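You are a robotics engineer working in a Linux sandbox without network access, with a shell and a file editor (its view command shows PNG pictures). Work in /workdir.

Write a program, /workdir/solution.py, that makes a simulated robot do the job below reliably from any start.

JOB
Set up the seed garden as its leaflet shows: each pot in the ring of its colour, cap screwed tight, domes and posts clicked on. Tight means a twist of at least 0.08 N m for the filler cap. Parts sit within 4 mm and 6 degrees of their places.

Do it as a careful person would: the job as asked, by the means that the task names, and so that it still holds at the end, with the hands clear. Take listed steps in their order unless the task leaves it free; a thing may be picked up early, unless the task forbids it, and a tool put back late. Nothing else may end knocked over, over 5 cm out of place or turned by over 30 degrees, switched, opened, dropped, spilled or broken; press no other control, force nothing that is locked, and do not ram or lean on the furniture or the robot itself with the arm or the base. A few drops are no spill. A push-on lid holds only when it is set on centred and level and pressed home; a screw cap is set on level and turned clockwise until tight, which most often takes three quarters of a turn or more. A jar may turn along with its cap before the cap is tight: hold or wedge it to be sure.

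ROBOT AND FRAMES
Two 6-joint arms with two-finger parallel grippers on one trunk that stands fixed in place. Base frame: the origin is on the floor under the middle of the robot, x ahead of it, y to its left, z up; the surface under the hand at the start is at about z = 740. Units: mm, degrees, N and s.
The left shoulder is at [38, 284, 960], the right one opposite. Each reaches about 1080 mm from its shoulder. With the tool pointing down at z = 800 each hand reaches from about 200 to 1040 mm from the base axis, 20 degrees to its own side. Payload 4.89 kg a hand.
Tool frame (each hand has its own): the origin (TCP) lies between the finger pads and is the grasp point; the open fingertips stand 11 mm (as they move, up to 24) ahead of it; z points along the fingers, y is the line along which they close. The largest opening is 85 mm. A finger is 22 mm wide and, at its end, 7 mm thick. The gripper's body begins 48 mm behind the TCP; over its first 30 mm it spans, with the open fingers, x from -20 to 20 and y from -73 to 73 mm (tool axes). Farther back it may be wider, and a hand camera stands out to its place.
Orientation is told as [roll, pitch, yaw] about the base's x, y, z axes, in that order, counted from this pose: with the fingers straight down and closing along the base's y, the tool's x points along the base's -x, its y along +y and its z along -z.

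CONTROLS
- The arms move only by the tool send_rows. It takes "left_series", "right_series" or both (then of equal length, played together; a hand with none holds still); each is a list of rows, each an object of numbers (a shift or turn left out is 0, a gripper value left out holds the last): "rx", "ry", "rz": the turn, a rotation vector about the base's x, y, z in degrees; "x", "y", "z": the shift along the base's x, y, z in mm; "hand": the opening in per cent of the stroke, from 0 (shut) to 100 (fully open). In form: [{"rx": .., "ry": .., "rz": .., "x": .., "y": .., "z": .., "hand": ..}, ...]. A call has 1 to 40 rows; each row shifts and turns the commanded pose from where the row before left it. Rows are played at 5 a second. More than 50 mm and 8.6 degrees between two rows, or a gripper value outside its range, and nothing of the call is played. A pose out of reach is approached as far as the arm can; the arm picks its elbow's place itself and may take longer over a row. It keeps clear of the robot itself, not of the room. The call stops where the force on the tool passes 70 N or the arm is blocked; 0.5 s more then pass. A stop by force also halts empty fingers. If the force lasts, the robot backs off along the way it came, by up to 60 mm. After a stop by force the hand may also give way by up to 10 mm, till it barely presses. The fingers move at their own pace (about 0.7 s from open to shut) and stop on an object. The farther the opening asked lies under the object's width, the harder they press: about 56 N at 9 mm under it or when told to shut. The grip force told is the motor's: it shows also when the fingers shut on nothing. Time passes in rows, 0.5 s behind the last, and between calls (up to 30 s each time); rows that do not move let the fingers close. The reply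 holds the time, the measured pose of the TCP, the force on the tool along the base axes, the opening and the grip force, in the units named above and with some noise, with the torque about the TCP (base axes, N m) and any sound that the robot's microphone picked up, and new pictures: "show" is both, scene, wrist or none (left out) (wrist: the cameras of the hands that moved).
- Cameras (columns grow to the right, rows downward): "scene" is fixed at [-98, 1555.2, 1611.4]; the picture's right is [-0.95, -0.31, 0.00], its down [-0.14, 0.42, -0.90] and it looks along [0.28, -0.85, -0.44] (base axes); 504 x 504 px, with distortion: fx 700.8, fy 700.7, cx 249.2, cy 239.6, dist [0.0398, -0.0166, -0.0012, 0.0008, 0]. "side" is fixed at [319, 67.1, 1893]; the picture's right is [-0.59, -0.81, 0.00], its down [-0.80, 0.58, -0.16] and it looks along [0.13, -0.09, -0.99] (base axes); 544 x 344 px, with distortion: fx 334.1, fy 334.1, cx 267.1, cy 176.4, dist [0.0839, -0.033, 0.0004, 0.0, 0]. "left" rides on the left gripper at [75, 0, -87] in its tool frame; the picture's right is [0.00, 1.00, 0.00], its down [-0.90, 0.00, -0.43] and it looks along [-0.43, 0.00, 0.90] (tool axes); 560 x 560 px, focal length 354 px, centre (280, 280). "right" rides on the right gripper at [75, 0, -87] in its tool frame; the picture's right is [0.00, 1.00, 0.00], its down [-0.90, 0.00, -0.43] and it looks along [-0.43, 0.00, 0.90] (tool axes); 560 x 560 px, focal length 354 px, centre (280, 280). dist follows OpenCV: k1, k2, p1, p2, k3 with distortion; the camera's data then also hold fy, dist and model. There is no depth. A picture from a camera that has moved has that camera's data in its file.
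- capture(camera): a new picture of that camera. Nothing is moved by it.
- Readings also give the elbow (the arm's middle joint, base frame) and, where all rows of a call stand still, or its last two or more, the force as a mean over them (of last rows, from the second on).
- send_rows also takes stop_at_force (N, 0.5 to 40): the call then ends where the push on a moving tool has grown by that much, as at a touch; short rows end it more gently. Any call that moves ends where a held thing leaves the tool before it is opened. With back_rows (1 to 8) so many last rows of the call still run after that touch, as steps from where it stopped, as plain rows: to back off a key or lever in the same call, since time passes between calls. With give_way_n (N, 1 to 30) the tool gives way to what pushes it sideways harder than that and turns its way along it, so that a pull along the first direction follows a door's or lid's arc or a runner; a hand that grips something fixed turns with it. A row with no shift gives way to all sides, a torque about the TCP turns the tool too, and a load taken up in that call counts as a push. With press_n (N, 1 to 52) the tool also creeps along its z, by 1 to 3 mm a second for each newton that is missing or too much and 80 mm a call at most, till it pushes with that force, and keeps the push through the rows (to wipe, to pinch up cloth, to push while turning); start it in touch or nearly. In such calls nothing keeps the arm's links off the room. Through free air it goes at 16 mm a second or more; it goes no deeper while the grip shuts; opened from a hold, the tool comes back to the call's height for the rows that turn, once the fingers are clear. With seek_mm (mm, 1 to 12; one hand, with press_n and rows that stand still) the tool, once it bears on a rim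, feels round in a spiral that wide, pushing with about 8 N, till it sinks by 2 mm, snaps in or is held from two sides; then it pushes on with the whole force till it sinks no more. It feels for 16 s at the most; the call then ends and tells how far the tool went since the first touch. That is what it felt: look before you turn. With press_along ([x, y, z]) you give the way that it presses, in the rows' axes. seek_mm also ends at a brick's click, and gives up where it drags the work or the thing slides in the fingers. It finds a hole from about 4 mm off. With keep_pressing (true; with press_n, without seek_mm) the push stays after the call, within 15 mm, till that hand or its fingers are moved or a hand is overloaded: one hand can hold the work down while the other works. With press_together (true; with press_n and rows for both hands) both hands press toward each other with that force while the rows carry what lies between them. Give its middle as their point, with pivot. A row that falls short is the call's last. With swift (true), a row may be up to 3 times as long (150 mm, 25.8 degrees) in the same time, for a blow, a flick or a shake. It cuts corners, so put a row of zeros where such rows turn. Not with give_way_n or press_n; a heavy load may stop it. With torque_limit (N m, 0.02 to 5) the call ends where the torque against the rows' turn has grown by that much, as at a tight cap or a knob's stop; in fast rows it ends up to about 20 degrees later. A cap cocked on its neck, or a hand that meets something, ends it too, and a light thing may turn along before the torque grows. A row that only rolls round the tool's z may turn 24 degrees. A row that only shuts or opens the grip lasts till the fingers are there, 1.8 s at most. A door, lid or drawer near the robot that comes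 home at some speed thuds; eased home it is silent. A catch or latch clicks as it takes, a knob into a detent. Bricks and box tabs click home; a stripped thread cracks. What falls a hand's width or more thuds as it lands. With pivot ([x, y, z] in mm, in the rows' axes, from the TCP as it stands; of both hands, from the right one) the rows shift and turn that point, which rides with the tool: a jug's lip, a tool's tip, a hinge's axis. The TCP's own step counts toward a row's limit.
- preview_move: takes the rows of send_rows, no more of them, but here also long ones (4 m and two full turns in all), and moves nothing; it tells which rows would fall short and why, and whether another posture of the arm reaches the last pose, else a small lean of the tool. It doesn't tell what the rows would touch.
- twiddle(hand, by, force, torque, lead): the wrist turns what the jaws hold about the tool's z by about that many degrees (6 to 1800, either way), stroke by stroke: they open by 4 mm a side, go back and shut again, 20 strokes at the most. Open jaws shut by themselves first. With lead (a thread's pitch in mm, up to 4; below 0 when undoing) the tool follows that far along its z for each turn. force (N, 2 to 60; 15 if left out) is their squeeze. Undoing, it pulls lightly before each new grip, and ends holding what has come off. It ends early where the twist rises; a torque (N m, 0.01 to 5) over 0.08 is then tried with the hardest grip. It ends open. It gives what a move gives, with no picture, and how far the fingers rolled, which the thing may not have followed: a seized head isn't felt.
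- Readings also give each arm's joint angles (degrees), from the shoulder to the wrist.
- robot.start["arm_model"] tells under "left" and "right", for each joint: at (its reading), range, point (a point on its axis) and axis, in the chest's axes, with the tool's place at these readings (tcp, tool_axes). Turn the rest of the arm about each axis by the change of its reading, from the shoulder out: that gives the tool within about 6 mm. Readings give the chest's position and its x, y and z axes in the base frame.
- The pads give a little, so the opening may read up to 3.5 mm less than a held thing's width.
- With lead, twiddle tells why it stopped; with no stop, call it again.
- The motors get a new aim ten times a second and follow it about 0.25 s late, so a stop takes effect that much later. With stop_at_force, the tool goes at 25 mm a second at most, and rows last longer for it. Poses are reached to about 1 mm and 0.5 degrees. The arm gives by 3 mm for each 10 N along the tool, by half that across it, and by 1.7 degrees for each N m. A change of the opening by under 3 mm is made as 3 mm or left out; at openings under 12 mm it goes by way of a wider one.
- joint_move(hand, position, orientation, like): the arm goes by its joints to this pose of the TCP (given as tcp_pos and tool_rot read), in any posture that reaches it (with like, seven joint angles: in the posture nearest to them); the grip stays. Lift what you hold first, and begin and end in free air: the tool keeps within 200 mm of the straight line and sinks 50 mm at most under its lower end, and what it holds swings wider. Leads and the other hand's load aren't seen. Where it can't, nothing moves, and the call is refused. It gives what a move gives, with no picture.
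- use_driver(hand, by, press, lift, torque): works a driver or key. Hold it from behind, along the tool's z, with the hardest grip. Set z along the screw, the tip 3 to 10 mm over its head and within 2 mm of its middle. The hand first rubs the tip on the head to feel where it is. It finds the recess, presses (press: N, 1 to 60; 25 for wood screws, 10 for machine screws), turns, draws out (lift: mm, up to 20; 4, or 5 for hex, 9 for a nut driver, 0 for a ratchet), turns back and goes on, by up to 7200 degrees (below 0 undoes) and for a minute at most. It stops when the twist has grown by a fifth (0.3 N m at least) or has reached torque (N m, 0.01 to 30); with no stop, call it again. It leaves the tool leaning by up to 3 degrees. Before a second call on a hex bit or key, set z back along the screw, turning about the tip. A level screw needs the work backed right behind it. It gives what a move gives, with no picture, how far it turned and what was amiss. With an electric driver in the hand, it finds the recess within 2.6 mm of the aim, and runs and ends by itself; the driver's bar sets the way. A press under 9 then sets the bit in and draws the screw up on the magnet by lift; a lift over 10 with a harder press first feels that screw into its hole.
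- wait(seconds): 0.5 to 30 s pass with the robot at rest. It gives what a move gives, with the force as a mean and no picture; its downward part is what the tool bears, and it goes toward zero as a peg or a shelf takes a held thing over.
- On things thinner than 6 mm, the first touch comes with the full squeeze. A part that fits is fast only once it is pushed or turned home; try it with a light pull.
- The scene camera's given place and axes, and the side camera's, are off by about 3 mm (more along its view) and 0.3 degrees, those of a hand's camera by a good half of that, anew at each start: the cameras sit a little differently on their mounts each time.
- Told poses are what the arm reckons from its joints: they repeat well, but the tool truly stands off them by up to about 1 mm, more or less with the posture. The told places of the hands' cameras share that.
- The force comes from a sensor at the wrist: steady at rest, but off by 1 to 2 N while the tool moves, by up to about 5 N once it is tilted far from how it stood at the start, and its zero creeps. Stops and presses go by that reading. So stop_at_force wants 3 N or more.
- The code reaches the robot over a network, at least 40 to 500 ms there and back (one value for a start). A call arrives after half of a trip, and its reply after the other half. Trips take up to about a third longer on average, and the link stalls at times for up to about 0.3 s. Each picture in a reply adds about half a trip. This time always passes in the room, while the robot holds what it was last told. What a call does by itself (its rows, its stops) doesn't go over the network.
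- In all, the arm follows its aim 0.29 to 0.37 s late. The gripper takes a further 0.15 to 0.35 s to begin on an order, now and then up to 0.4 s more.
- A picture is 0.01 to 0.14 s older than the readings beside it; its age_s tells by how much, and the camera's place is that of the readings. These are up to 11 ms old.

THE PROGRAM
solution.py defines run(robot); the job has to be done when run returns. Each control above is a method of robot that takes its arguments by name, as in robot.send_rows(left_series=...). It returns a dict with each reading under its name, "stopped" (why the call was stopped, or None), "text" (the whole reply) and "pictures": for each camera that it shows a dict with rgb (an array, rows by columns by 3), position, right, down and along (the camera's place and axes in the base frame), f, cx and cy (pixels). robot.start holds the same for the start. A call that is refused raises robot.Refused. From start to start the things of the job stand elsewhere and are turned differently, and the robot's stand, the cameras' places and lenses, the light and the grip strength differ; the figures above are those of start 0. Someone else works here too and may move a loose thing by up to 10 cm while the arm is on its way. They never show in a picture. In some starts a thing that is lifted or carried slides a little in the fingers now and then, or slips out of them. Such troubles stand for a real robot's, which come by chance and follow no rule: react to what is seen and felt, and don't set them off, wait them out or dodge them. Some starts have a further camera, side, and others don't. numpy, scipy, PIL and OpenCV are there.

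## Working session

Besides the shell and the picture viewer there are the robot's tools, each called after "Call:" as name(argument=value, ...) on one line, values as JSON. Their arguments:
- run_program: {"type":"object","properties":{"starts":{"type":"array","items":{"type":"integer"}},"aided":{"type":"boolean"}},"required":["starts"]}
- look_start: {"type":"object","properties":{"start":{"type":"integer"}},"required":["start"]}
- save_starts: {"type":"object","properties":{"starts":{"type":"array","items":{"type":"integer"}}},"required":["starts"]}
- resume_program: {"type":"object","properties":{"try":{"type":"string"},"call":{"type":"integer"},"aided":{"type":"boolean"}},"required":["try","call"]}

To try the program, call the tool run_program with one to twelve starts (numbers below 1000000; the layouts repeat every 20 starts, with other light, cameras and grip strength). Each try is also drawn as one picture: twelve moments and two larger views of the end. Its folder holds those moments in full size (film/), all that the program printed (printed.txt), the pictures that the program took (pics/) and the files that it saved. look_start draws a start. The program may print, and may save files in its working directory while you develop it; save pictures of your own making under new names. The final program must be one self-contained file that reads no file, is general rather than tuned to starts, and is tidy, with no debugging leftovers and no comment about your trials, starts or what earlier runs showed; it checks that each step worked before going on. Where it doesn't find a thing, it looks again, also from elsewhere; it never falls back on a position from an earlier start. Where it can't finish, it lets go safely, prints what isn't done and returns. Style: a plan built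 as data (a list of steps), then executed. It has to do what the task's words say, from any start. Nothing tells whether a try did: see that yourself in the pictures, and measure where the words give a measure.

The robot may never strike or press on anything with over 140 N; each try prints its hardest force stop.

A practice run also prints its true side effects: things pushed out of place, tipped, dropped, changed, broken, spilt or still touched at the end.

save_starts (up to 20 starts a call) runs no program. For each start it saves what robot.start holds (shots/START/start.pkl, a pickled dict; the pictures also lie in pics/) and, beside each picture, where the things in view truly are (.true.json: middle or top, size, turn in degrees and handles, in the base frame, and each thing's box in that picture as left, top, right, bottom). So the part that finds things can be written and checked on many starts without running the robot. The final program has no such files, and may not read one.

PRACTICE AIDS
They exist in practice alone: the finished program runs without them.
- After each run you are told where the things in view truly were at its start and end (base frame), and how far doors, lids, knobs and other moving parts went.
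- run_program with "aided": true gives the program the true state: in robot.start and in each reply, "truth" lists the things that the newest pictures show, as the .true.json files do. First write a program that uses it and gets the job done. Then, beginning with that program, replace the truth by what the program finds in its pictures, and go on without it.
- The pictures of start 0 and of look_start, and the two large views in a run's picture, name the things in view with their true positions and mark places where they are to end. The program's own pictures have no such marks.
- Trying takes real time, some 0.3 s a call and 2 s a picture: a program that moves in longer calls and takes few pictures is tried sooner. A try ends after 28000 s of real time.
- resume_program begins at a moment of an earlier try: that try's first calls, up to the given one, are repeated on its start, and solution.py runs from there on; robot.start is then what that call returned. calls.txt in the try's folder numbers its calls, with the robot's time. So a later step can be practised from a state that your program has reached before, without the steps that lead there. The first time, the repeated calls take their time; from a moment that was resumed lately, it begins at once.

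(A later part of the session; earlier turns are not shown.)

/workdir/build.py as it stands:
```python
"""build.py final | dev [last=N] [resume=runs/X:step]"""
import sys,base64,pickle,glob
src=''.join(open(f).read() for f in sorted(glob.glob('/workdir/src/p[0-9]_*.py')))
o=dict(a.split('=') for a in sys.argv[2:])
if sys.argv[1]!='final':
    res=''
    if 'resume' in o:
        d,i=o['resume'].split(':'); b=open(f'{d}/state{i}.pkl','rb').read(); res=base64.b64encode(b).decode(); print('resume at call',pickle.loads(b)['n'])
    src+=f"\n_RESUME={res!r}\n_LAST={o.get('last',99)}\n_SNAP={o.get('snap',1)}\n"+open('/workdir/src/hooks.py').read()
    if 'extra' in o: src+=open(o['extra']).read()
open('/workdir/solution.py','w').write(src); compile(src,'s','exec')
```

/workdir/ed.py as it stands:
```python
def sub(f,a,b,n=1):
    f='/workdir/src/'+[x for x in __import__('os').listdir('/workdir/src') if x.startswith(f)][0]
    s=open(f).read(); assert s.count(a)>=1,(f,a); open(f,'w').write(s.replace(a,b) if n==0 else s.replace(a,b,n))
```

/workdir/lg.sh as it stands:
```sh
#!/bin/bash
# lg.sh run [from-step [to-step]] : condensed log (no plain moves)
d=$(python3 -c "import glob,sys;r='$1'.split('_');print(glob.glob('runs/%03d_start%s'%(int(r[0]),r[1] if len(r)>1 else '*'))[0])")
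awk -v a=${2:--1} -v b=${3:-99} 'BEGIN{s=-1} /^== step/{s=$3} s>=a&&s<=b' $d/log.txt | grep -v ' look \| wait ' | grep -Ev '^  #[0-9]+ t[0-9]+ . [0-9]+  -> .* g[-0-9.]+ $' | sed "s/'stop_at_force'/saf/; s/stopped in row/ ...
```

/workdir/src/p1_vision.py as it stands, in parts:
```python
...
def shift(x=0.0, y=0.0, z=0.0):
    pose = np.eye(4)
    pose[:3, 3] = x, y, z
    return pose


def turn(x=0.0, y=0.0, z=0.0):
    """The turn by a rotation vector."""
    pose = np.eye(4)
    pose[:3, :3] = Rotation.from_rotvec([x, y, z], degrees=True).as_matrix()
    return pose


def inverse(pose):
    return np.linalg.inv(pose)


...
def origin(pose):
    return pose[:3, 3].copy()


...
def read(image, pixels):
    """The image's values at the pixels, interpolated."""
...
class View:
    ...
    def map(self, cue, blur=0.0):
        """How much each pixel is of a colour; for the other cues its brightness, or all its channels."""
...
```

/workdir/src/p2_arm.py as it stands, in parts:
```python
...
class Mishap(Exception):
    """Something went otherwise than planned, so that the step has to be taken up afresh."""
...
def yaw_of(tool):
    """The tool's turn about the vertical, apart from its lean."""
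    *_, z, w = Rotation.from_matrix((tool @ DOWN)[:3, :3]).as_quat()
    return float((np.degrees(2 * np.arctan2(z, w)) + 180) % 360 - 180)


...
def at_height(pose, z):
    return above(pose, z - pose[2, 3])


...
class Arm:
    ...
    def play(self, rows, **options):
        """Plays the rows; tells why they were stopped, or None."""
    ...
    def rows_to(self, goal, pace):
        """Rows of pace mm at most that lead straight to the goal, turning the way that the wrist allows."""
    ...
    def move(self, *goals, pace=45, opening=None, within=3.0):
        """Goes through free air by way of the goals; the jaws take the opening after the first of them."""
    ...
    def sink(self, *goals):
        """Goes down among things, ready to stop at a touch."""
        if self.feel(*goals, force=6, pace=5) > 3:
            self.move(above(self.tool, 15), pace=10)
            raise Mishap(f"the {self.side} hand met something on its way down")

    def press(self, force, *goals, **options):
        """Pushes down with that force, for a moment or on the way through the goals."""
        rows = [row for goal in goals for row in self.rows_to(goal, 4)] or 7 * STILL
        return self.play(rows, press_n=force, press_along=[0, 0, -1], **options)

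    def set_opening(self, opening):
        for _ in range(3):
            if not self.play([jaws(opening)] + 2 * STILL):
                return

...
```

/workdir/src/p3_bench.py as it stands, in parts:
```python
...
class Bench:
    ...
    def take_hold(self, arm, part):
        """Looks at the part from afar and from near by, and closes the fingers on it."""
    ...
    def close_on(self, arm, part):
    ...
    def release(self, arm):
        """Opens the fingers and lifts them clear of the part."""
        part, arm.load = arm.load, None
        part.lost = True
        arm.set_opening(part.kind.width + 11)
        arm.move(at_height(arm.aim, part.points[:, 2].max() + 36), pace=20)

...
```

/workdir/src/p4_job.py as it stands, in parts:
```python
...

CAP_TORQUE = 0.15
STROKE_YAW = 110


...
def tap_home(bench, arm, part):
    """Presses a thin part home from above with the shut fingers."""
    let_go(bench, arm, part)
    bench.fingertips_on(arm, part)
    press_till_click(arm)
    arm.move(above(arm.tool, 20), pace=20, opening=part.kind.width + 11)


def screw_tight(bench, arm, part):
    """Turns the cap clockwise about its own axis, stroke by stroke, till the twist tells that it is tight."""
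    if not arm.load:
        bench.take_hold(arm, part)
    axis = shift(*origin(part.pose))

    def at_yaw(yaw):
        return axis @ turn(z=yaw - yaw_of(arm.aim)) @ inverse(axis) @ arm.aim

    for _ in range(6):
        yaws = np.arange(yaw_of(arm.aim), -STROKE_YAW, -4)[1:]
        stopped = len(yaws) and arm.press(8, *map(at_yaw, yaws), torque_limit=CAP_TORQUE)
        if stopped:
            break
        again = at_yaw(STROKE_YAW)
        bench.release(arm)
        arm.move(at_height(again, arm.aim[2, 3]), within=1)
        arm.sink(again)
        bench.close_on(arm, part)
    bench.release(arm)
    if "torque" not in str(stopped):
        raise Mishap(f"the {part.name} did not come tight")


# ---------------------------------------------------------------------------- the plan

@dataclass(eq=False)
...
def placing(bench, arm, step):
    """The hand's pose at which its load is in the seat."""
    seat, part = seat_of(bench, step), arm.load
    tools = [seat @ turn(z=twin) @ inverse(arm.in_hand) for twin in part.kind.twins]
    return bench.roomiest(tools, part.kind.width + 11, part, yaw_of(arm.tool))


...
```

```bash
cd /workdir && W=330 ./lg.sh 19_2 2 2; W=330 ./lg.sh 19_3 2 2; ls runs/019_start2
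```

```text
== step 2 cap -> deck  (call 61, real 188s)
  #62 t164 l 14 [54.0] -> [322.5 259.5 948.0] [0.0 0.0 0.1] F[-0.1 0.6 0.0] T[-0.060 -0.030 0.010] w54.0 g0.0 
     follow cap [63] 0.84 [321.3 259.0 751.0] h0.0 l0.0 d[-0.5 -0.2 0.0]  TRUE[2 -1 -1] tilt0
  #65 t174 l 30 {saf: 6} -> [322.0 259.0 806.8] [0.0 0.1 0.1] F[-0.5 0.6 0.0] T[-0.080 -0.060 0.020] w54.0 g0.1 
     follow cap [63, 66] 0.84 [321.5 259.0 751.0] h0.0 l0.0 d[0.2 -0.0 0.0]  TRUE[1 -1 -1] tilt0
  #67 t177 l 10 {saf: 6} -> [322.0 259.2 775.4] [0.0 0.1 0.1] F[0.4 0.8 0.6] T[-0.100 0.040 0.020] w54.0 g0.0 
  #68 t179 l 3 [22.0] -> [322.0 259.1 775.5] [0.0 0.0 0.1] F[0.3 0.6 0.8] T[-0.030 0.030 0.020] w34.0 g54.2 
     follow deck [70] 0.98 [484.4 30.7 819.2] h-91.0 l0.0 d[0.3 0.1 0.0]  TRUE[2 -2 -2] tilt0
     load cap [70] 0.70 [548.5 -5.5 905.2] h43.8 l0.1 d[-1.6 1.9 0.5] in hand [-1.1 1.8 25.1] [-0.0 -0.1 0.0] TRUE[2 -2 0] tilt0
  #72 t189 l 3 {saf: 6} -> [517.8 -37.6 888.1] [-0.2 -0.2 44.3] F[-0.7 -0.3 0.5] T[0.050 -0.090 0.020] w34.0 g54.8 
     load cap [73] 0.73 [517.2 -35.8 863.1] h44.3 l0.5 d[0.4 -0.1 -0.1] in hand [-0.7 1.8 25.0] [-0.0 -0.3 -0.0] TRUE[1 -1 0] tilt0
  #75 t194 l 10 {saf: 5} -> [518.1 -37.7 858.6] [0.1 0.2 44.3] F[-0.5 0.0 0.8] T[0.040 -0.130 0.010] w34.0 g54.8 row 10: TOUCH
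  #76 t202 l 38 {'press_n': 8, 'press_along': [0, 0, -1], 'torque_limit': 0.15} -> [518.3 -35.6 857.4] [0.1 -0.2 -107.4] F[4.9 -0.7 7.4] T[0.100 0.100 0.030] w34.0 g54.8 
  #77 t205 l 3 [45.0] -> [518.3 -35.6 857.4] [0.1 -0.2 -107.4] F[-0.1 -0.0 0.2] T[0.000 -0.020 0.010] w44.8 g0.0 
  #83 t220 l 7 {saf: 6} -> [516.4 -36.3 857.0] [0.2 0.1 109.8] F[-0.8 -0.1 0.1] T[0.020 -0.110 0.010] w44.8 g0.1 
  #84 t222 l 3 [22.0] -> [517.4 -36.1 857.6] [0.0 -0.4 109.8] F[1.0 0.3 0.4] T[0.090 -0.240 0.010] w33.6 g54.7 
  #85 t231 l 40 {'press_n': 8, 'press_along': [0, 0, -1], 'torque_limit': 0.15} -> [518.0 -36.6 856.1] [-0.2 -0.8 -50.2] F[0.6 -6.8 7.4] T[-0.130 -0.010 0.030] w33.6 g54.4 
  #86 t235 l 14 {'press_n': 8, 'press_along': [0, 0, -1], 'torque_limit': 0.15} -> [517.8 -36.7 855.6] [-0.1 -0.5 -106.0] F[-2.3 -4.9 8.5] T[-0.130 0.200 0.030] w33.6 g54.6 
  #87 t237 l 3 [45.0] -> [517.7 -36.8 855.7] [-0.1 -0.5 -106.0] F[-0.5 -0.3 0.2] T[0.030 -0.080 0.010] w45.6 g0.1 
  #92 t251 l 7 {saf: 6} -> [515.8 -35.5 855.8] [0.1 -0.5 109.8] F[-0.6 -0.2 0.2] T[0.040 -0.080 0.010] w45.6 g0.1 
  #93 t253 l 3 [22.0] -> [516.8 -35.6 856.2] [0.0 -0.4 109.8] F[1.1 -0.0 0.4] T[0.050 -0.140 0.000] w32.8 g49.8 
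  #94 t262 l 40 {'press_n': 8, 'press_along': [0, 0, -1], 'torque_limit': 0.15} -> [517.7 -36.9 855.0] [-0.1 -0.4 -49.8] F[-1.6 2.1 9.4] T[-0.030 0.010 0.100] w32.8 g50.3 
  #95 t264 l 14 {'press_n': 8, 'press_along': [0, 0, -1], 'torque_limit': 0.15} -> [518.0 -37.6 854.6] [-0.1 -0.6 -63.9] F[0.0 0.4 0.2] T[-0.050 -0.100 -0.150] w33.2 g50.0 row 6: the torque grew by the amount asked; the commanded pose is now the measured one
  #96 t266 l 3 [45.0] -> [518.0 -37.6 854.6] [-0.1 -0.6 -63.9] F[-0.4 0.4 0.1] T[-0.040 -0.080 0.000] w44.4 g0.1 
     follow deck [100] 1.00 [483.0 30.4 819.2] h-90.5 l0.0 d[-1.4 -0.3 0.0]  TRUE[1 -1 -2] tilt0
     sits cap [100, 98] 0.86 [516.3 -36.1 829.7] h-91.0 l0.0 d[-0.9 -0.2 -1.3]  TRUE[2 -1 -0] tilt0
     sits cap [100] 0.86 [516.3 -36.0 831.0] h-91.0 l0.0 d[-0.9 -0.1 0.0]  TRUE[2 -1 -2] tilt0
== step 2 cap -> deck  (call 80, real 221s)
  #81 t201 l 13 [54.0] -> [344.8 363.6 948.7] [0.0 0.1 -0.1] F[0.1 -0.6 -0.7] T[0.120 0.090 -0.010] w54.2 g0.1 
     follow cap [82] 0.84 [343.0 364.0 751.3] h-0.0 l0.0 d[-1.2 0.2 0.0]  TRUE[2 0 -1] tilt0
  #84 t210 l 30 {saf: 6} -> [343.3 364.0 807.4] [0.0 0.1 -0.1] F[0.0 -0.4 -0.1] T[0.040 0.020 0.020] w54.2 g0.1 
     follow cap [82, 85] 0.89 [343.0 363.9 751.3] h-0.0 l0.0 d[-0.0 -0.1 0.0]  TRUE[2 0 -1] tilt0
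  #86 t214 l 10 {saf: 6} -> [343.3 364.2 776.0] [0.0 0.1 -0.1] F[-0.1 -0.6 0.0] T[0.060 -0.020 0.040] w54.2 g0.0 
  #87 t216 l 3 [22.0] -> [343.2 364.1 776.2] [0.0 0.1 -0.1] F[0.0 -0.5 0.4] T[0.000 -0.030 0.020] w34.1 g45.1 
     follow deck [89] 1.00 [518.9 143.3 819.5] h-87.7 l0.0 d[0.1 -0.1 0.0]  TRUE[1 1 -2] tilt0
     load cap [89] 0.89 [586.7 48.5 905.7] h-42.7 l0.6 d[-1.3 -1.3 0.3] in hand [-1.2 -1.5 25.2] [0.0 -0.5 -0.0] TRUE[1 0 -0] tilt0
  #91 t226 l 3 {saf: 6} -> [555.9 80.2 888.3] [-0.2 0.4 -42.7] F[0.2 0.0 -0.3] T[-0.010 0.050 0.020] w34.1 g46.0 
     load cap [92] 0.82 [555.4 78.6 862.8] h-42.7 l0.3 d[0.3 0.1 0.3] in hand [-0.9 -1.4 25.5] [0.0 -0.6 -0.0] TRUE[2 0 -1] tilt0
  #95 t232 l 10 {saf: 5} -> [556.0 79.9 859.9] [-0.1 0.4 -42.7] F[-0.2 -0.5 0.4] T[0.070 -0.120 0.030] w34.1 g45.7 row 9: TOUCH
  #96 t236 l 16 {'press_n': 8, 'press_along': [0, 0, -1], 'torque_limit': 0.15} -> [557.6 79.0 859.1] [-0.1 0.8 -106.9] F[-0.6 3.7 6.3] T[-0.090 -0.100 0.020] w34.1 g46.2 
  #97 t239 l 3 [45.0] -> [557.6 79.1 859.1] [0.0 0.8 -106.9] F[-0.1 -0.2 -0.3] T[0.000 0.060 0.010] w45.0 g0.1 
  #101 t251 l 7 {saf: 6} -> [554.8 76.3 859.6] [-0.3 0.6 110.2] F[0.0 -0.4 -0.5] T[0.040 0.010 0.030] w45.0 g0.0 
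  #102 t253 l 3 [22.0] -> [555.3 76.5 860.0] [-0.4 0.6 110.2] F[1.4 0.2 0.3] T[0.120 -0.090 0.010] w33.5 g45.7 
  #103 t262 l 40 {'press_n': 8, 'press_along': [0, 0, -1], 'torque_limit': 0.15} -> [555.7 80.1 858.7] [-0.4 0.6 -49.7] F[-1.2 -1.7 6.7] T[0.090 0.080 0.040] w33.5 g46.1 
  #104 t266 l 14 {'press_n': 8, 'press_along': [0, 0, -1], 'torque_limit': 0.15} -> [557.7 79.2 858.4] [-0.3 0.6 -105.8] F[-0.7 1.2 9.5] T[-0.020 0.130 0.050] w33.5 g46.0 
  #105 t268 l 3 [45.0] -> [557.6 79.2 858.4] [-0.3 0.6 -105.8] F[0.4 -0.1 -0.1] T[-0.040 0.060 0.030] w45.6 g0.1 
  #109 t280 l 6 {saf: 6} -> [554.9 75.5 858.3] [-0.1 0.7 110.0] F[-0.1 -0.2 -0.2] T[0.020 -0.010 0.030] w45.6 g0.0 
  #110 t282 l 3 [22.0] -> [555.4 75.6 858.8] [-0.2 0.7 110.0] F[1.8 0.1 0.2] T[0.010 0.000 0.020] w32.9 g42.1 
  #111 t291 l 40 {'press_n': 8, 'press_along': [0, 0, -1], 'torque_limit': 0.15} -> [556.5 80.3 857.6] [-0.2 0.8 -50.0] F[-3.6 2.6 7.2] T[-0.020 0.020 0.030] w32.9 g42.0 
  #112 t295 l 15 {'press_n': 8, 'press_along': [0, 0, -1], 'torque_limit': 0.15} -> [558.6 79.8 857.2] [-0.1 0.8 -109.7] F[0.2 3.7 6.9] T[-0.050 0.030 0.010] w32.9 g42.4 
  #113 t297 l 3 [45.0] -> [558.6 79.9 857.2] [-0.2 0.8 -109.7] F[0.1 -0.0 -0.4] T[-0.040 0.030 0.000] w45.0 g0.0 
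  #118 t311 l 6 {saf: 6} -> [554.1 74.9 857.4] [0.1 0.8 110.1] F[-0.1 -0.3 0.0] T[0.030 0.000 0.020] w45.0 g0.0 
  #119 t313 l 3 [22.0] -> [555.5 75.5 857.8] [-0.1 0.8 110.1] F[2.3 0.6 0.2] T[0.030 -0.040 0.010] w33.5 g46.2 
  #120 t317 l 40 {'press_n': 8, 'press_along': [0, 0, -1], 'torque_limit': 0.15} -> [554.1 76.3 857.4] [-0.5 0.9 74.2] F[0.2 0.0 0.3] T[-0.050 -0.130 -0.130] w33.5 g45.9 row 11: the torque grew by the amount asked; the commanded pose is now the measured one
  #121 t319 l 3 [45.0] -> [554.3 76.3 857.4] [0.1 0.9 74.3] F[0.2 -0.2 -0.2] T[0.030 0.050 0.010] w45.0 g0.1 
     follow deck [125] 1.00 [516.7 141.7 819.5] h-87.6 l0.0 d[-2.1 -1.6 0.0]  TRUE[1 0 -2] tilt0
     sits cap [125, 123] 0.76 [553.5 77.1 830.2] h-87.7 l0.0 d[-2.0 -1.6 -1.0]  TRUE[2 1 -1] tilt0
     sits cap [125] 0.93 [553.4 77.0 831.3] h-87.7 l0.0 d[-2.1 -1.7 0.0]  TRUE[2 1 -2] tilt0
calls.txt
film
film.png
log.txt
pics
printed.txt
solution.py
state0.pkl
state1.pkl
state2.pkl
state3.pkl
state4.pkl
views.pkl
```

```bash
cd /workdir && sed -n 92,99p runs/019_start2/calls.txt | cut -c1-200; cat > solution.py <<'E'
def run(robot):
    def show(tag,r): print(tag, r["left_tool_rot"][2], r["left_tcp_pos"][2], r["left_wrist_torque"][2], [l for l in r["text"].split("\n") if l.startswith("heard")], r["stopped"] or "")
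    show("s",robot.start)
    show("w",robot.wait(seconds=1))
    for i in range(22):
        r=robot.send_rows(left_series=[{"rz":-2},{"x":0},{"x":0}]); show("cw",r)
        if r["left_wrist_torque"][2]>0.4: break
    for i in range(22):
        r=robot.send_rows(left_series=[{"rz":3},{"x":0},{"x":0}]); show("ccw",r)
E
```

```text
92 251.1 s send_rows
93 252.9 s send_rows
94 261.8 s send_rows
95 263.7 s send_rows
96 265.6 s send_rows
97 267.3 s send_rows
98 267.6 s capture
99 270.0 s send_rows
```

Call:
resume_program(try="019_start2", call=95)

```text
start 2: the program ran to its end; ended at 305 s after 27 calls; force stops 1, the hardest at 70 N; side effects: sowing cap is still touched; picture: runs/020_start2/film.png
truly, at the start (base frame, mm): garden tank middle [486.0, 29.0, 787.0], turned -91.0 degrees; level float middle [543.0, 256.0, 790.0], turned -91.0 degrees; grow deck middle [429.0, 374.0, 765.0], turned -1.0 degrees; green net pot middle [462.0, -206.0, 780.0], turned -91.0 degrees; seed sponge middle [310.0, -275.0, 783.0], turned -91.0 degrees; purple net pot middle [310.0, -205.0, 780.0], turned -91.0 degrees; seed sponge middle [386.0, -275.0, 783.0], turned -91.0 degrees; yellow net pot middle [538.0, -207.0, 780.0], turned -91.0 degrees; seed sponge middle [462.0, -276.0, 783.0], turned -91.0 degrees; orange net pot middle [386.0, -205.0, 780.0], turned -91.0 degrees; seed sponge middle [538.0, -277.0, 783.0], turned -91.0 degrees; lamp bar middle [336.0, 30.0, 757.0], turned -91.0 degrees; filler cap middle [323.0, 258.0, 758.0], turned -91.0 degrees; sprouting dome middle [309.0, -345.0, 765.0], turned -91.0 degrees; sprouting dome middle [385.0, -345.0, 765.0], turned -91.0 degrees; sprouting dome middle [461.0, -346.0, 765.0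], turned -91.0 degrees
truly, at the end (base frame, mm): garden tank middle [484.0, 28.0, 787.0], turned -91.0 degrees; level float middle [519.0, 94.0, 812.0], turned -125.0 degrees; grow deck middle [484.0, 28.0, 834.0], turned -90.0 degrees; green net pot middle [462.0, -206.0, 780.0], turned -91.0 degrees; seed sponge middle [309.0, -275.0, 783.0], turned -91.0 degrees; purple net pot middle [310.0, -205.0, 780.0], turned -91.0 degrees; seed sponge middle [385.0, -275.0, 783.0], turned -91.0 degrees; yellow net pot middle [538.0, -207.0, 780.0], turned -91.0 degrees; seed sponge middle [461.0, -276.0, 783.0], turned -91.0 degrees; orange net pot middle [386.0, -205.0, 780.0], turned -91.0 degrees; seed sponge middle [537.0, -277.0, 783.0], turned -91.0 degrees; lamp bar middle [336.0, 30.0, 757.0], turned -91.0 degrees; filler cap middle [517.0, -38.0, 838.0], turned -163.0 degrees; sprouting dome middle [309.0, -345.0, 765.0], turned -91.0 degrees; sprouting dome middle [385.0, -345.0, 765.0], turned -91.0 degrees; sprouting dome middle [461.0, -346.0, 765.0], turned -91.0 degrees
s -63.9 854.7 -0.15 [] stopped in row 6 (left hand): the torque grew by the amount asked; the commanded pose is now the measured one
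w -63.8 854.7 -0.14 [] 
cw -65.3 854.7 0.14 [] 
cw -66.5 854.4 -0.06 [] stopped in row 3 (left hand): the force on the tool passed its limit at 70 N (the readings are from after the stop); the commanded pose is now the measured one
cw -67.7 853.9 0.39 [] 
cw -68.8 854.3 0.84 [] 
ccw -67.6 854.2 -0.06 [] 
ccw -64.7 853.8 -0.12 [] 
ccw -61.7 854.3 -0.15 [] 
ccw -58.8 854.0 -0.13 [] 
ccw -55.8 854.2 -0.09 [] 
ccw -52.6 853.8 -0.09 [] 
ccw -49.4 854.4 -0.07 [] 
ccw -46.7 854.0 -0.06 [] 
ccw -43.7 854.7 -0.05 [] 
ccw -40.6 854.2 -0.03 [] 
ccw -37.4 853.9 -0.02 [] 
ccw -34.3 854.6 0.0 [] 
ccw -31.4 853.9 -0.02 [] 
ccw -28.6 854.1 0.0 [] 
ccw -25.4 853.9 -0.01 [] 
ccw -22.3 854.3 -0.01 [] 
ccw -19.5 854.1 -0.01 [] 
ccw -16.3 853.9 0.0 [] 
ccw -13.5 854.0 -0.03 [] 
ccw -10.6 854.0 0.0 [] 
ccw -7.3 853.8 0.0 [] 
ccw -4.5 854.4 -0.01 []
```

```bash
cd /workdir && python3 - <<'E'
from ed import sub
import re
s=open('src/p4_job.py').read()
a=s.index('def screw_tight'); b=s.index('# ---------------------------------------------------------------------------- the plan')
s=s[:a]+'''def screw_tight(bench, arm, part):
    """Turns the cap clockwise, stroke by stroke till the twist rises, then in small steps till it is tight."""
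    if not arm.load:
        bench.take_hold(arm, part)
    axis, untwisted = shift(*origin(part.pose)), arm.twist()

    def at_yaw(yaw):
        return axis @ turn(z=yaw - yaw_of(arm.aim)) @ inverse(axis) @ arm.aim

    for _ in range(8):
        yaws = np.arange(yaw_of(arm.aim), -SWING, -4)[1:41]
        if len(yaws) and arm.press(8, *map(at_yaw, yaws), torque_limit=0.085):
            for _ in range(14):
                arm.play(arm.rows_to(at_yaw(yaw_of(arm.aim) - 1.5), 4))
                if arm.twist() - untwisted > CAP_TWIST:
                    return bench.release(arm)
        again = at_yaw(SWING)
        bench.release(arm)
        arm.move(at_height(again, arm.aim[2, 3]), within=1)
        arm.sink(again)
        bench.close_on(arm, part)
    bench.release(arm)
    raise Mishap(f"the {part.name} did not come tight")


'''+s[b:]
s=s.replace('CAP_TORQUE = 0.15\nSTROKE_YAW = 110\n','CAP_TWIST = 0.115   # N m, safely over the 0.08 asked for\nSWING = 82          # the wrist screws from this yaw to its opposite\n')
open('src/p4_job.py','w').write(s)
sub('p2','''    def set_opening(self''','''    def twist(self):
        """The torque about the vertical that the hand bears."""
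        return np.mean([self.robot.wait(seconds=0.5)[f"{self.side}_wrist_torque"][2] for _ in range(3)])

    def set_opening(self''')
sub('p3','arm.set_opening(part.kind.width + 11)','arm.set_opening(part.kind.width + 10)')
sub('p4','part.kind.width + 11, part, yaw_of','part.kind.width + 10, part, yaw_of')
sub('p4','opening=part.kind.width + 11','opening=part.kind.width + 10')
E
python3 build.py dev
```

```text
(no output)
```

Call:
run_program(starts=[3,4,12,6], aided=true)

```text
start 3: the program ran to its end; ended at 1066 s after 481 calls; force stops 0; side effects: none; picture: runs/021_start3/film.png
truly, at the start (base frame, mm): garden tank middle [520.0, 144.0, 787.0], turned -87.0 degrees; level float middle [564.0, 374.0, 790.0], turned -87.0 degrees; grow deck middle [444.0, 486.0, 765.0], turned 3.0 degrees; green net pot middle [508.0, -92.0, 780.0], turned -87.0 degrees; seed sponge middle [359.0, -168.0, 783.0], turned -87.0 degrees; purple net pot middle [356.0, -99.0, 780.0], turned -87.0 degrees; seed sponge middle [435.0, -165.0, 783.0], turned -87.0 degrees; yellow net pot middle [584.0, -88.0, 780.0], turned -87.0 degrees; seed sponge middle [511.0, -162.0, 783.0], turned -87.0 degrees; orange net pot middle [432.0, -95.0, 780.0], turned -87.0 degrees; seed sponge middle [587.0, -158.0, 783.0], turned -87.0 degrees; lamp bar middle [370.0, 137.0, 757.0], turned -87.0 degrees; filler cap middle [345.0, 364.0, 758.0], turned -87.0 degrees; sprouting dome middle [363.0, -238.0, 765.0], turned -87.0 degrees; sprouting dome middle [438.0, -235.0, 765.0], turned -87.0 degrees; sprouting dome middle [514.0, -232.0, 765.0], turned -87.0 degrees
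truly, at the end (base frame, mm): garden tank middle [522.0, 142.0, 787.0], turned -85.0 degrees; level float middle [551.0, 210.0, 812.0], turned -45.0 degrees; grow deck middle [521.0, 142.0, 833.0], turned -85.0 degrees; green net pot middle [493.0, 240.0, 817.0], turned -98.0 degrees; seed sponge middle [499.0, 174.0, 823.0], turned -84.0 degrees; purple net pot middle [500.0, 175.0, 817.0], turned -99.0 degrees; seed sponge middle [509.0, 42.0, 823.0], turned -81.0 degrees; yellow net pot middle [505.0, 107.0, 817.0], turned -98.0 degrees; seed sponge middle [493.0, 240.0, 823.0], turned -86.0 degrees; orange net pot middle [510.0, 43.0, 817.0], turned -69.0 degrees; seed sponge middle [505.0, 106.0, 823.0], turned -82.0 degrees; lamp bar middle [503.0, 140.0, 927.0], turned -85.0 degrees; filler cap middle [560.0, 79.0, 837.0], turned 56.0 degrees; sprouting dome middle [510.0, 43.0, 857.0], turned 172.0 degrees; sprouting dome middle [493.0, 240.0, 857.0], turned -68.0 degrees; sprouting dome middle [500.0, 175.0, 857.0], turned -23.0 degrees
The seed garden is set up.

start 4: the program ran to its end; ended at 1055 s after 476 calls; force stops 0; side effects: none; picture: runs/021_start4/film.png
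truly, at the start (base frame, mm): garden tank middle [514.0, 44.0, 787.0], turned -89.0 degrees; level float middle [567.0, 273.0, 790.0], turned -89.0 degrees; grow deck middle [450.0, 388.0, 765.0], turned 1.0 degrees; green net pot middle [495.0, -191.0, 780.0], turned -89.0 degrees; seed sponge middle [344.0, -263.0, 783.0], turned -89.0 degrees; purple net pot middle [343.0, -193.0, 780.0], turned -89.0 degrees; seed sponge middle [420.0, -262.0, 783.0], turned -89.0 degrees; yellow net pot middle [571.0, -190.0, 780.0], turned -89.0 degrees; seed sponge middle [496.0, -261.0, 783.0], turned -89.0 degrees; orange net pot middle [419.0, -192.0, 780.0], turned -89.0 degrees; seed sponge middle [572.0, -260.0, 783.0], turned -89.0 degrees; lamp bar middle [364.0, 42.0, 757.0], turned -89.0 degrees; filler cap middle [347.0, 270.0, 758.0], turned -89.0 degrees; sprouting dome middle [344.0, -333.0, 765.0], turned -89.0 degrees; sprouting dome middle [420.0, -332.0, 765.0], turned -89.0 degrees; sprouting dome middle [496.0, -331.0, 765.0], turned -89.0 degrees
truly, at the end (base frame, mm): garden tank middle [513.0, 43.0, 787.0], turned -89.0 degrees; level float middle [545.0, 110.0, 812.0], turned -136.0 degrees; grow deck middle [514.0, 43.0, 833.0], turned -89.0 degrees; green net pot middle [492.0, 141.0, 817.0], turned -52.0 degrees; seed sponge middle [494.0, 141.0, 823.0], turned -88.0 degrees; purple net pot middle [495.0, 77.0, 817.0], turned -104.0 degrees; seed sponge middle [495.0, -57.0, 823.0], turned -89.0 degrees; yellow net pot middle [494.0, 10.0, 817.0], turned -133.0 degrees; seed sponge middle [496.0, 76.0, 823.0], turned -93.0 degrees; orange net pot middle [496.0, -57.0, 817.0], turned -88.0 degrees; seed sponge middle [493.0, 10.0, 823.0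], turned -87.0 degrees; lamp bar middle [493.0, 43.0, 927.0], turned -89.0 degrees; filler cap middle [548.0, -22.0, 837.0], turned 54.0 degrees; sprouting dome middle [494.0, 10.0, 857.0], turned -44.0 degrees; sprouting dome middle [492.0, 141.0, 857.0], turned -89.0 degrees; sprouting dome middle [495.0, 77.0, 857.0], turned -14.0 degrees
Taking it up again: the dome 2 has been moved
The seed garden is set up.

start 12: the program ran to its end; ended at 300 s after 117 calls; force stops 0; side effects: none; picture: runs/021_start12/film.png
truly, at the start (base frame, mm): garden tank middle [726.0, 69.0, 787.0], turned -92.0 degrees; level float middle [788.0, 295.0, 790.0], turned -92.0 degrees; grow deck middle [676.0, 415.0, 765.0], turned -2.0 degrees; green net pot middle [697.0, -165.0, 780.0], turned -92.0 degrees; seed sponge middle [543.0, -231.0, 783.0], turned -92.0 degrees; purple net pot middle [545.0, -161.0, 780.0], turned -92.0 degrees; seed sponge middle [619.0, -233.0, 783.0], turned -92.0 degrees; yellow net pot middle [773.0, -168.0, 780.0], turned -92.0 degrees; seed sponge middle [695.0, -235.0, 783.0], turned -92.0 degrees; orange net pot middle [621.0, -163.0, 780.0], turned -92.0 degrees; seed sponge middle [771.0, -238.0, 783.0], turned -92.0 degrees; lamp bar middle [576.0, 73.0, 757.0], turned -92.0 degrees; filler cap middle [568.0, 302.0, 758.0], turned -92.0 degrees; sprouting dome middle [541.0, -301.0, 765.0], turned -92.0 degrees; sprouting dome middle [617.0, -303.0, 765.0], turned -92.0 degrees; sprouting dome middle [693.0, -305.0, 765.0], turned -92.0 degrees
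truly, at the end (base frame, mm): garden tank middle [726.0, 69.0, 787.0], turned -92.0 degrees; level float middle [763.0, 133.0, 812.0], turned -137.0 degrees; grow deck middle [681.0, 414.0, 765.0], turned -2.0 degrees; green net pot middle [697.0, -165.0, 780.0], turned -92.0 degrees; seed sponge middle [543.0, -231.0, 783.0], turned -92.0 degrees; purple net pot middle [545.0, -161.0, 780.0], turned -92.0 degrees; seed sponge middle [619.0, -233.0, 783.0], turned -92.0 degrees; yellow net pot middle [773.0, -168.0, 780.0], turned -92.0 degrees; seed sponge middle [695.0, -235.0, 783.0], turned -92.0 degrees; orange net pot middle [621.0, -163.0, 780.0], turned -92.0 degrees; seed sponge middle [771.0, -238.0, 783.0], turned -92.0 degrees; lamp bar middle [576.0, 73.0, 757.0], turned -92.0 degrees; filler cap middle [568.0, 302.0, 758.0], turned -92.0 degrees; sprouting dome middle [541.0, -301.0, 765.0], turned -92.0 degrees; sprouting dome middle [617.0, -303.0, 765.0], turned -92.0 degrees; sprouting dome middle [693.0, -305.0, 765.0], turned -92.0 degrees
Taking it up again: the float would not go in
Taking it up again: the float would not go in
Taking it up again: the deck would not go in
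Taking it up again: the deck would not go in
Taking it up again: the deck would not go in
Taking it up again: the deck would not go in
Not done: deck, cap, orange pot, yellow pot, purple pot, green pot, sponge 1, sponge 2, sponge 3, sponge 4, dome 1, dome 2, dome 3, dome 4, post 1, post 2, lamp bar

start 6: the program ran to its end; ended at 970 s after 489 calls; force stops 0; side effects: none; picture: runs/021_start6/film.png
truly, at the start (base frame, mm): garden tank middle [481.0, 58.0, 787.0], turned -88.0 degrees; level float middle [526.0, 288.0, 790.0], turned -88.0 degrees; grow deck middle [406.0, 400.0, 765.0], turned 2.0 degrees; green net pot middle [468.0, -178.0, 780.0], turned -88.0 degrees; seed sponge middle [319.0, -254.0, 783.0], turned -88.0 degrees; purple net pot middle [317.0, -184.0, 780.0], turned -88.0 degrees; seed sponge middle [395.0, -251.0, 783.0], turned -88.0 degrees; yellow net pot middle [544.0, -175.0, 780.0], turned -88.0 degrees; seed sponge middle [471.0, -248.0, 783.0], turned -88.0 degrees; orange net pot middle [392.0, -181.0, 780.0], turned -88.0 degrees; seed sponge middle [547.0, -245.0, 783.0], turned -88.0 degrees; lamp bar middle [331.0, 52.0, 757.0], turned -88.0 degrees; filler cap middle [306.0, 279.0, 758.0], turned -88.0 degrees; sprouting dome middle [322.0, -324.0, 765.0], turned -88.0 degrees; sprouting dome middle [398.0, -321.0, 765.0], turned -88.0 degrees; sprouting dome middle [474.0, -318.0, 765.0], turned -88.0 degrees
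truly, at the end (base frame, mm): garden tank middle [481.0, 58.0, 787.0], turned -88.0 degrees; level float middle [512.0, 125.0, 812.0], turned -131.0 degrees; grow deck middle [480.0, 59.0, 833.0], turned -88.0 degrees; green net pot middle [457.0, 156.0, 817.0], turned -117.0 degrees; seed sponge middle [458.0, 156.0, 823.0], turned -78.0 degrees; purple net pot middle [460.0, 91.0, 817.0], turned -117.0 degrees; seed sponge middle [463.0, -40.0, 823.0], turned -85.0 degrees; yellow net pot middle [463.0, 25.0, 817.0], turned -102.0 degrees; seed sponge middle [462.0, 25.0, 823.0], turned -80.0 degrees; orange net pot middle [463.0, -40.0, 817.0], turned -85.0 degrees; seed sponge middle [459.0, 91.0, 823.0], turned -83.0 degrees; lamp bar middle [461.0, 57.0, 927.0], turned -88.0 degrees; filler cap middle [516.0, -6.0, 837.0], turned 56.0 degrees; sprouting dome middle [463.0, -40.0, 857.0], turned 95.0 degrees; sprouting dome middle [457.0, 156.0, 857.0], turned -101.0 degrees; sprouting dome middle [463.0, 25.0, 857.0], turned -85.0 degrees
The seed garden is set up.
```

```bash
cd /workdir; W=250 ./lg.sh 21_12 0 1 | head -70
```

```text
== step 0 float -> tank  (call 13, real 136s)
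     fit deck [24] 1.00 [678.4 413.9 746.4] h-2.0 l0.0 d[-1.6 -0.9 0.5] 
     fit deck [16, 18, 20, 22, 24] 0.98 [677.5 415.5 750.3] h-1.2 l0.4 d[-0.9 1.6 3.9] mount [-2.42 -1.46 -4.32][-0.29 0.46 -0.60]
  #25 t101 l 19 [30.0] -> [791.4 293.5 948.4] [-0.3 0.0 45.0] F[0.1 0.3 -0.9] T[-0.080 0.000 0.000] w30.4 g0.0 
     follow float [26] 0.94 [789.2 295.4 750.3] h-0.0 l0.0 d[-1.6 0.8 0.0]  TRUE[-1 -0 -0] tilt0
  #28 t107 l 17 {saf: 6} -> [789.9 295.2 871.7] [0.2 0.1 45.0] F[0.5 0.0 -0.3] T[0.000 0.070 -0.010] w30.4 g0.0 
     follow float [26, 29] 0.88 [788.8 295.6 750.3] h-0.0 l0.0 d[-0.4 0.2 0.0]  TRUE[-1 -1 -0] tilt0
  #30 t111 l 13 {saf: 6} -> [789.3 295.4 822.7] [0.2 0.1 45.0] F[-0.1 -0.1 -0.5] T[0.030 -0.020 -0.010] w30.4 g0.0 
  #31 t113 l 3 [0.0] -> [789.3 295.4 822.7] [0.2 0.1 45.0] F[-0.1 -0.2 -0.5] T[0.060 -0.020 0.000] w9.7 g53.6 
     follow tank [33] 0.78 [728.0 68.8 750.3] h-91.2 l0.0 d[-1.5 1.2 0.0]  TRUE[-2 0 -1] tilt0
     load float [33] 0.68 [804.1 130.5 854.4] h-1.7 l0.2 d[2.0 0.3 1.2] in hand [2.1 0.5 73.6] [0.2 -0.2 0.0] TRUE[1 -1 -4] tilt1
  #35 t123 l 9 {saf: 6} -> [765.7 133.2 879.7] [0.2 0.1 -1.2] F[0.3 0.0 -0.4] T[0.010 0.040 0.000] w9.7 g53.6 
     load float [36] 0.90 [763.8 134.3 805.3] h-1.2 l0.3 d[-0.3 0.3 0.9] in hand [1.8 0.8 74.4] [0.1 -0.4 0.0] TRUE[0 -1 -3] tilt1
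  #38 t126 l 11 {saf: 5} -> [765.5 132.7 861.8] [0.2 0.6 -1.2] F[0.1 0.1 0.3] T[0.030 0.090 0.000] w9.7 g53.3 row 4: TOUCH
  #39 t129 l 7 {'press_n': 10, 'press_along': [0, 0, -1], 'give_way_n': 2} -> [765.4 132.7 850.0] [0.3 0.7 -1.2] F[-2.4 1.6 5.4] T[0.120 0.240 0.020] w9.7 g53.7 
  #40 t130 l 6 {saf: 5} -> [765.5 132.7 850.0] [0.3 0.8 -1.1] F[-0.5 0.1 0.6] T[-0.020 0.000 0.000] w9.7 g54.2 row 3: TOUCH
  MISHAP the float would not go in
== step 0 float -> tank  (call 41, real 201s)
     follow tank [43] 0.74 [727.6 68.8 750.3] h-91.2 l0.0 d[-0.4 0.0 0.0]  TRUE[-2 0 -1] tilt0
     load float [43] 0.69 [801.1 133.2 852.8] h-1.2 l0.5 d[0.7 0.1 0.5] in hand [2.5 0.9 74.9] [0.1 -0.2 0.0] TRUE[0 -1 -3] tilt1
  #45 t140 l 9 {saf: 6} -> [765.5 133.1 881.5] [-0.1 0.1 -1.2] F[0.0 0.2 -0.5] T[-0.030 -0.020 -0.010] w9.7 g53.8 
     load float [46] 0.91 [763.4 133.9 806.5] h-1.2 l0.2 d[-0.5 -0.0 0.1] in hand [2.0 0.9 75.0] [0.1 -0.0 0.0] TRUE[1 -1 -2] tilt1
  #48 t144 l 10 {saf: 5} -> [764.5 133.4 850.2] [-0.1 0.1 -1.2] F[0.1 0.2 0.4] T[0.040 0.030 0.000] w9.7 g53.6 row 10: TOUCH
  #49 t146 l 7 {'press_n': 10, 'press_along': [0, 0, -1], 'give_way_n': 2} -> [764.2 133.4 850.2] [-0.1 -0.2 -1.2] F[-1.3 1.1 9.1] T[0.040 0.030 0.000] w9.7 g53.8 
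  #50 t148 l 6 {saf: 5} -> [764.4 133.4 850.2] [-0.1 -0.1 -1.2] F[0.0 -0.2 -0.4] T[0.050 -0.010 0.000] w9.7 g53.6 row 5: TOUCH
  MISHAP the float would not go in
== step 0 float -> tank  (call 51, real 229s)
     follow tank [53] 0.76 [727.9 69.0 750.3] h-91.2 l0.0 d[0.3 0.2 0.0]  TRUE[-2 -0 -1] tilt0
     load float [53] 0.69 [799.8 133.4 852.3] h-1.2 l0.4 d[0.1 -0.0 0.2] in hand [2.1 0.9 75.2] [0.1 0.2 0.0] TRUE[-0 -2 -2] tilt1
  #55 t157 l 9 {saf: 6} -> [765.0 133.4 882.0] [0.3 0.2 -1.2] F[0.3 -0.6 -0.4] T[0.110 0.020 0.010] w9.7 g53.9 
     load float [56] 0.91 [762.9 134.7 806.7] h-1.2 l0.5 d[-0.2 0.0 0.1] in hand [1.8 0.9 75.3] [0.1 0.2 0.0] TRUE[-0 -2 -3] tilt1
  #58 t162 l 10 {saf: 5} -> [764.4 133.8 850.2] [-0.1 -0.3 -1.2] F[0.2 0.2 0.3] T[0.000 0.080 0.010] w9.7 g53.4 row 10: TOUCH
  #59 t164 l 3 [20.0] -> [764.4 133.8 850.2] [-0.1 -0.3 -1.2] F[0.6 0.0 -0.3] T[0.010 0.090 0.000] w19.6 g0.1 
     sits float [63, 61] 0.77 [763.9 134.2 771.7] h-91.2 l0.0 d[0.5 -0.0 -0.9]  TRUE[-1 -1 0] tilt0
     sits float [63] 0.83 [763.9 133.7 772.6] h-91.2 l0.0 d[0.6 -0.6 0.0]  TRUE[-1 -1 -1] tilt0
== step 1 deck -> tank  (call 64, real 254s)
  #65 t173 l 13 [32.0] -> [678.4 446.8 907.1] [0.1 0.0 -1.2] F[0.4 -0.1 -1.1] T[0.040 -0.020 -0.010] w32.3 g0.0 
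     follow deck [66] 0.97 [677.5 415.9 750.3] h-1.3 l0.0 d[-0.1 0.4 0.0]  TRUE[-1 -1 -1] tilt0
  #68 t180 l 18 {saf: 6} -> [679.0 447.2 823.7] [0.1 0.0 -1.2] F[-0.1 0.0 -0.4] T[0.010 -0.020 0.000] w32.3 g0.0 
     follow deck [66, 69] 0.81 [677.4 416.0 750.3] h-1.3 l0.0 d[-0.1 0.1 0.0]  TRUE[-1 -1 -1] tilt0
  #70 t183 l 11 {saf: 6} -> [678.5 446.9 788.0] [0.1 0.0 -1.2] F[0.1 0.4 -0.3] T[-0.040 0.000 0.000] w32.3 g0.0 
  #71 t185 l 3 [0.0] -> [678.5 446.9 788.1] [0.1 -0.1 -1.2] F[0.1 -0.0 -0.0] T[-0.050 -0.220 -0.110] w12.0 g54.0 
     follow tank [73] 0.79 [727.4 67.3 750.3] h-91.2 l0.0 d[-0.5 -1.7 0.0]  TRUE[-1 2 -1] tilt0
     load deck [73] 0.95 [745.2 -22.3 1001.2] h-0.7 l0.3 d[1.0 2.1 -0.6] in hand [1.5 -28.9 37.1] [0.2 -0.5 -0.5] TRUE[-1 -2 -1] tilt0
     load deck [75] 0.97 [726.7 68.7 875.1] h-90.8 l0.5 d[1.6 -0.5 0.1] in hand [3.1 -29.4 37.3] [0.4 -0.6 -0.7] TRUE[-2 -2 -1] tilt0
  #78 t204 l 22 {saf: 5} -> [756.7 62.7 863.1] [0.3 0.0 -92.0] F[0.3 -0.5 -1.6] T[-0.050 0.020 -0.010] w12.0 g54.0 row 20: TOUCH
  #79 t206 l 7 {'press_n': 10, 'press_along': [0, 0, -1], 'give_way_n': 2} -> [756.9 62.5 860.0] [0.3 -0.6 -91.9] F[-1.0 0.6 6.3] T[0.320 -0.080 0.020] w12.0 g53.5 
  #80 t208 l 7 {saf: 5} -> [756.9 62.5 860.0] [0.3 -0.6 -91.9] F[0.6 0.6 -0.6] T[-0.020 -0.050 -0.010] w12.0 g53.5 row 3: TOUCH
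  MISHAP the deck would not go in
== step 1 deck -> tank  (call 81, real 308s)
     follow tank [83] 0.77 [727.5 67.2 750.3] h-91.1 l0.0 d[0.2 -0.1 0.0]  TRUE[-2 2 -1] tilt0
     load deck [83] 0.94 [743.7 -23.7 1000.2] h-1.3 l1.7 d[-1.8 0.4 0.3] in hand [1.2 -29.0 37.5] [0.3 -1.4 -0.7] TRUE[-1 -1 -1] tilt1
     load deck [85] 0.97 [727.2 69.3 874.2] h-91.0 l0.3 d[1.6 -0.6 -0.4] in hand [2.9 -29.6 37.1] [0.3 -1.5 -0.7] TRUE[-1 -2 -1] tilt1
  #87 t225 l 22 {saf: 5} -> [757.0 61.9 863.2] [0.2 0.9 -91.8] F[-0.5 0.3 -1.2] T[-0.220 -0.090 -0.030] w12.0 g53.5 row 19: TOUCH
  #88 t227 l 7 {'press_n': 10, 'press_along': [0, 0, -1], 'give_way_n': 2} -> [757.6 62.4 859.9] [0.2 0.2 -91.9] F[0.2 0.3 5.7] T[0.170 -0.080 -0.010] w12.0 g53.3 
  #89 t228 l 7 {saf: 5} -> [757.5 62.4 859.9] [0.2 0.2 -91.9] F[0.4 -0.5 0.1] T[0.020 0.070 -0.010] w12.0 g53.8 row 3: TOUCH
  MISHAP the deck would not go in
== step 1 deck -> tank  (call 90, real 343s)
     follow tank [92] 0.80 [727.5 67.3 750.3] h-91.1 l0.0 d[-0.0 0.1 0.0]  TRUE[-1 2 -1] tilt0
     load deck [92] 0.93 [743.9 -23.3 999.8] h-1.2 l2.4 d[-1.8 0.6 0.4] in hand [1.1 -29.0 37.5] [0.2 -2.3 -0.6] TRUE[-1 -2 -1] tilt2
  #94 t241 l 2 {saf: 6} -> [756.9 63.9 911.8] [0.0 2.0 -91.5] F[0.1 0.2 -1.8] T[-0.030 -0.050 0.000] w12.0 g53.9 
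     load deck [95] 0.98 [727.7 68.4 874.9] h-90.8 l0.5 d[1.4 -0.3 -0.5] in hand [2.5 -29.3 37.0] [0.2 -2.4 -0.7] TRUE[-2 -3 -1] tilt0
  #97 t247 l 21 {saf: 5} -> [756.9 61.6 862.9] [0.1 1.8 -92.1] F[0.5 -0.2 -1.4] T[-0.130 0.020 -0.010] w12.0 g53.5 row 18: TOUCH
  #98 t249 l 7 {'press_n': 10, 'press_along': [0, 0, -1], 'give_way_n': 2} -> [757.4 62.0 859.8] [0.1 1.0 -91.8] F[0.4 0.8 5.8] T[-0.020 -0.020 -0.010] w12.0 g54.4 
  #99 t250 l 7 {saf: 5} -> [757.3 62.1 859.8] [0.1 1.0 -91.8] F[0.7 0.9 0.0] T[-0.140 0.050 -0.030] w12.0 g53.5 row 3: TOUCH
  MISHAP the deck would not go in
== step 1 deck -> tank  (call 100, real 379s)
     follow tank [102] 0.80 [727.8 67.1 750.3] h-91.0 l0.0 d[0.3 -0.2 0.0]  TRUE[-2 2 -1] tilt0
     load deck [102] 0.93 [745.0 -23.6 1000.0] h-1.1 l3.2 d[-2.0 0.0 0.5] in hand [0.5 -29.3 37.5] [0.1 -3.0 -0.6] TRUE[-1 -1 -0] tilt3
  #104 t262 l 2 {saf: 6} -> [757.0 63.6 912.0] [-0.1 3.2 -91.6] F[0.6 -0.2 -1.8] T[0.040 0.030 0.000] w12.0 g53.6 
```

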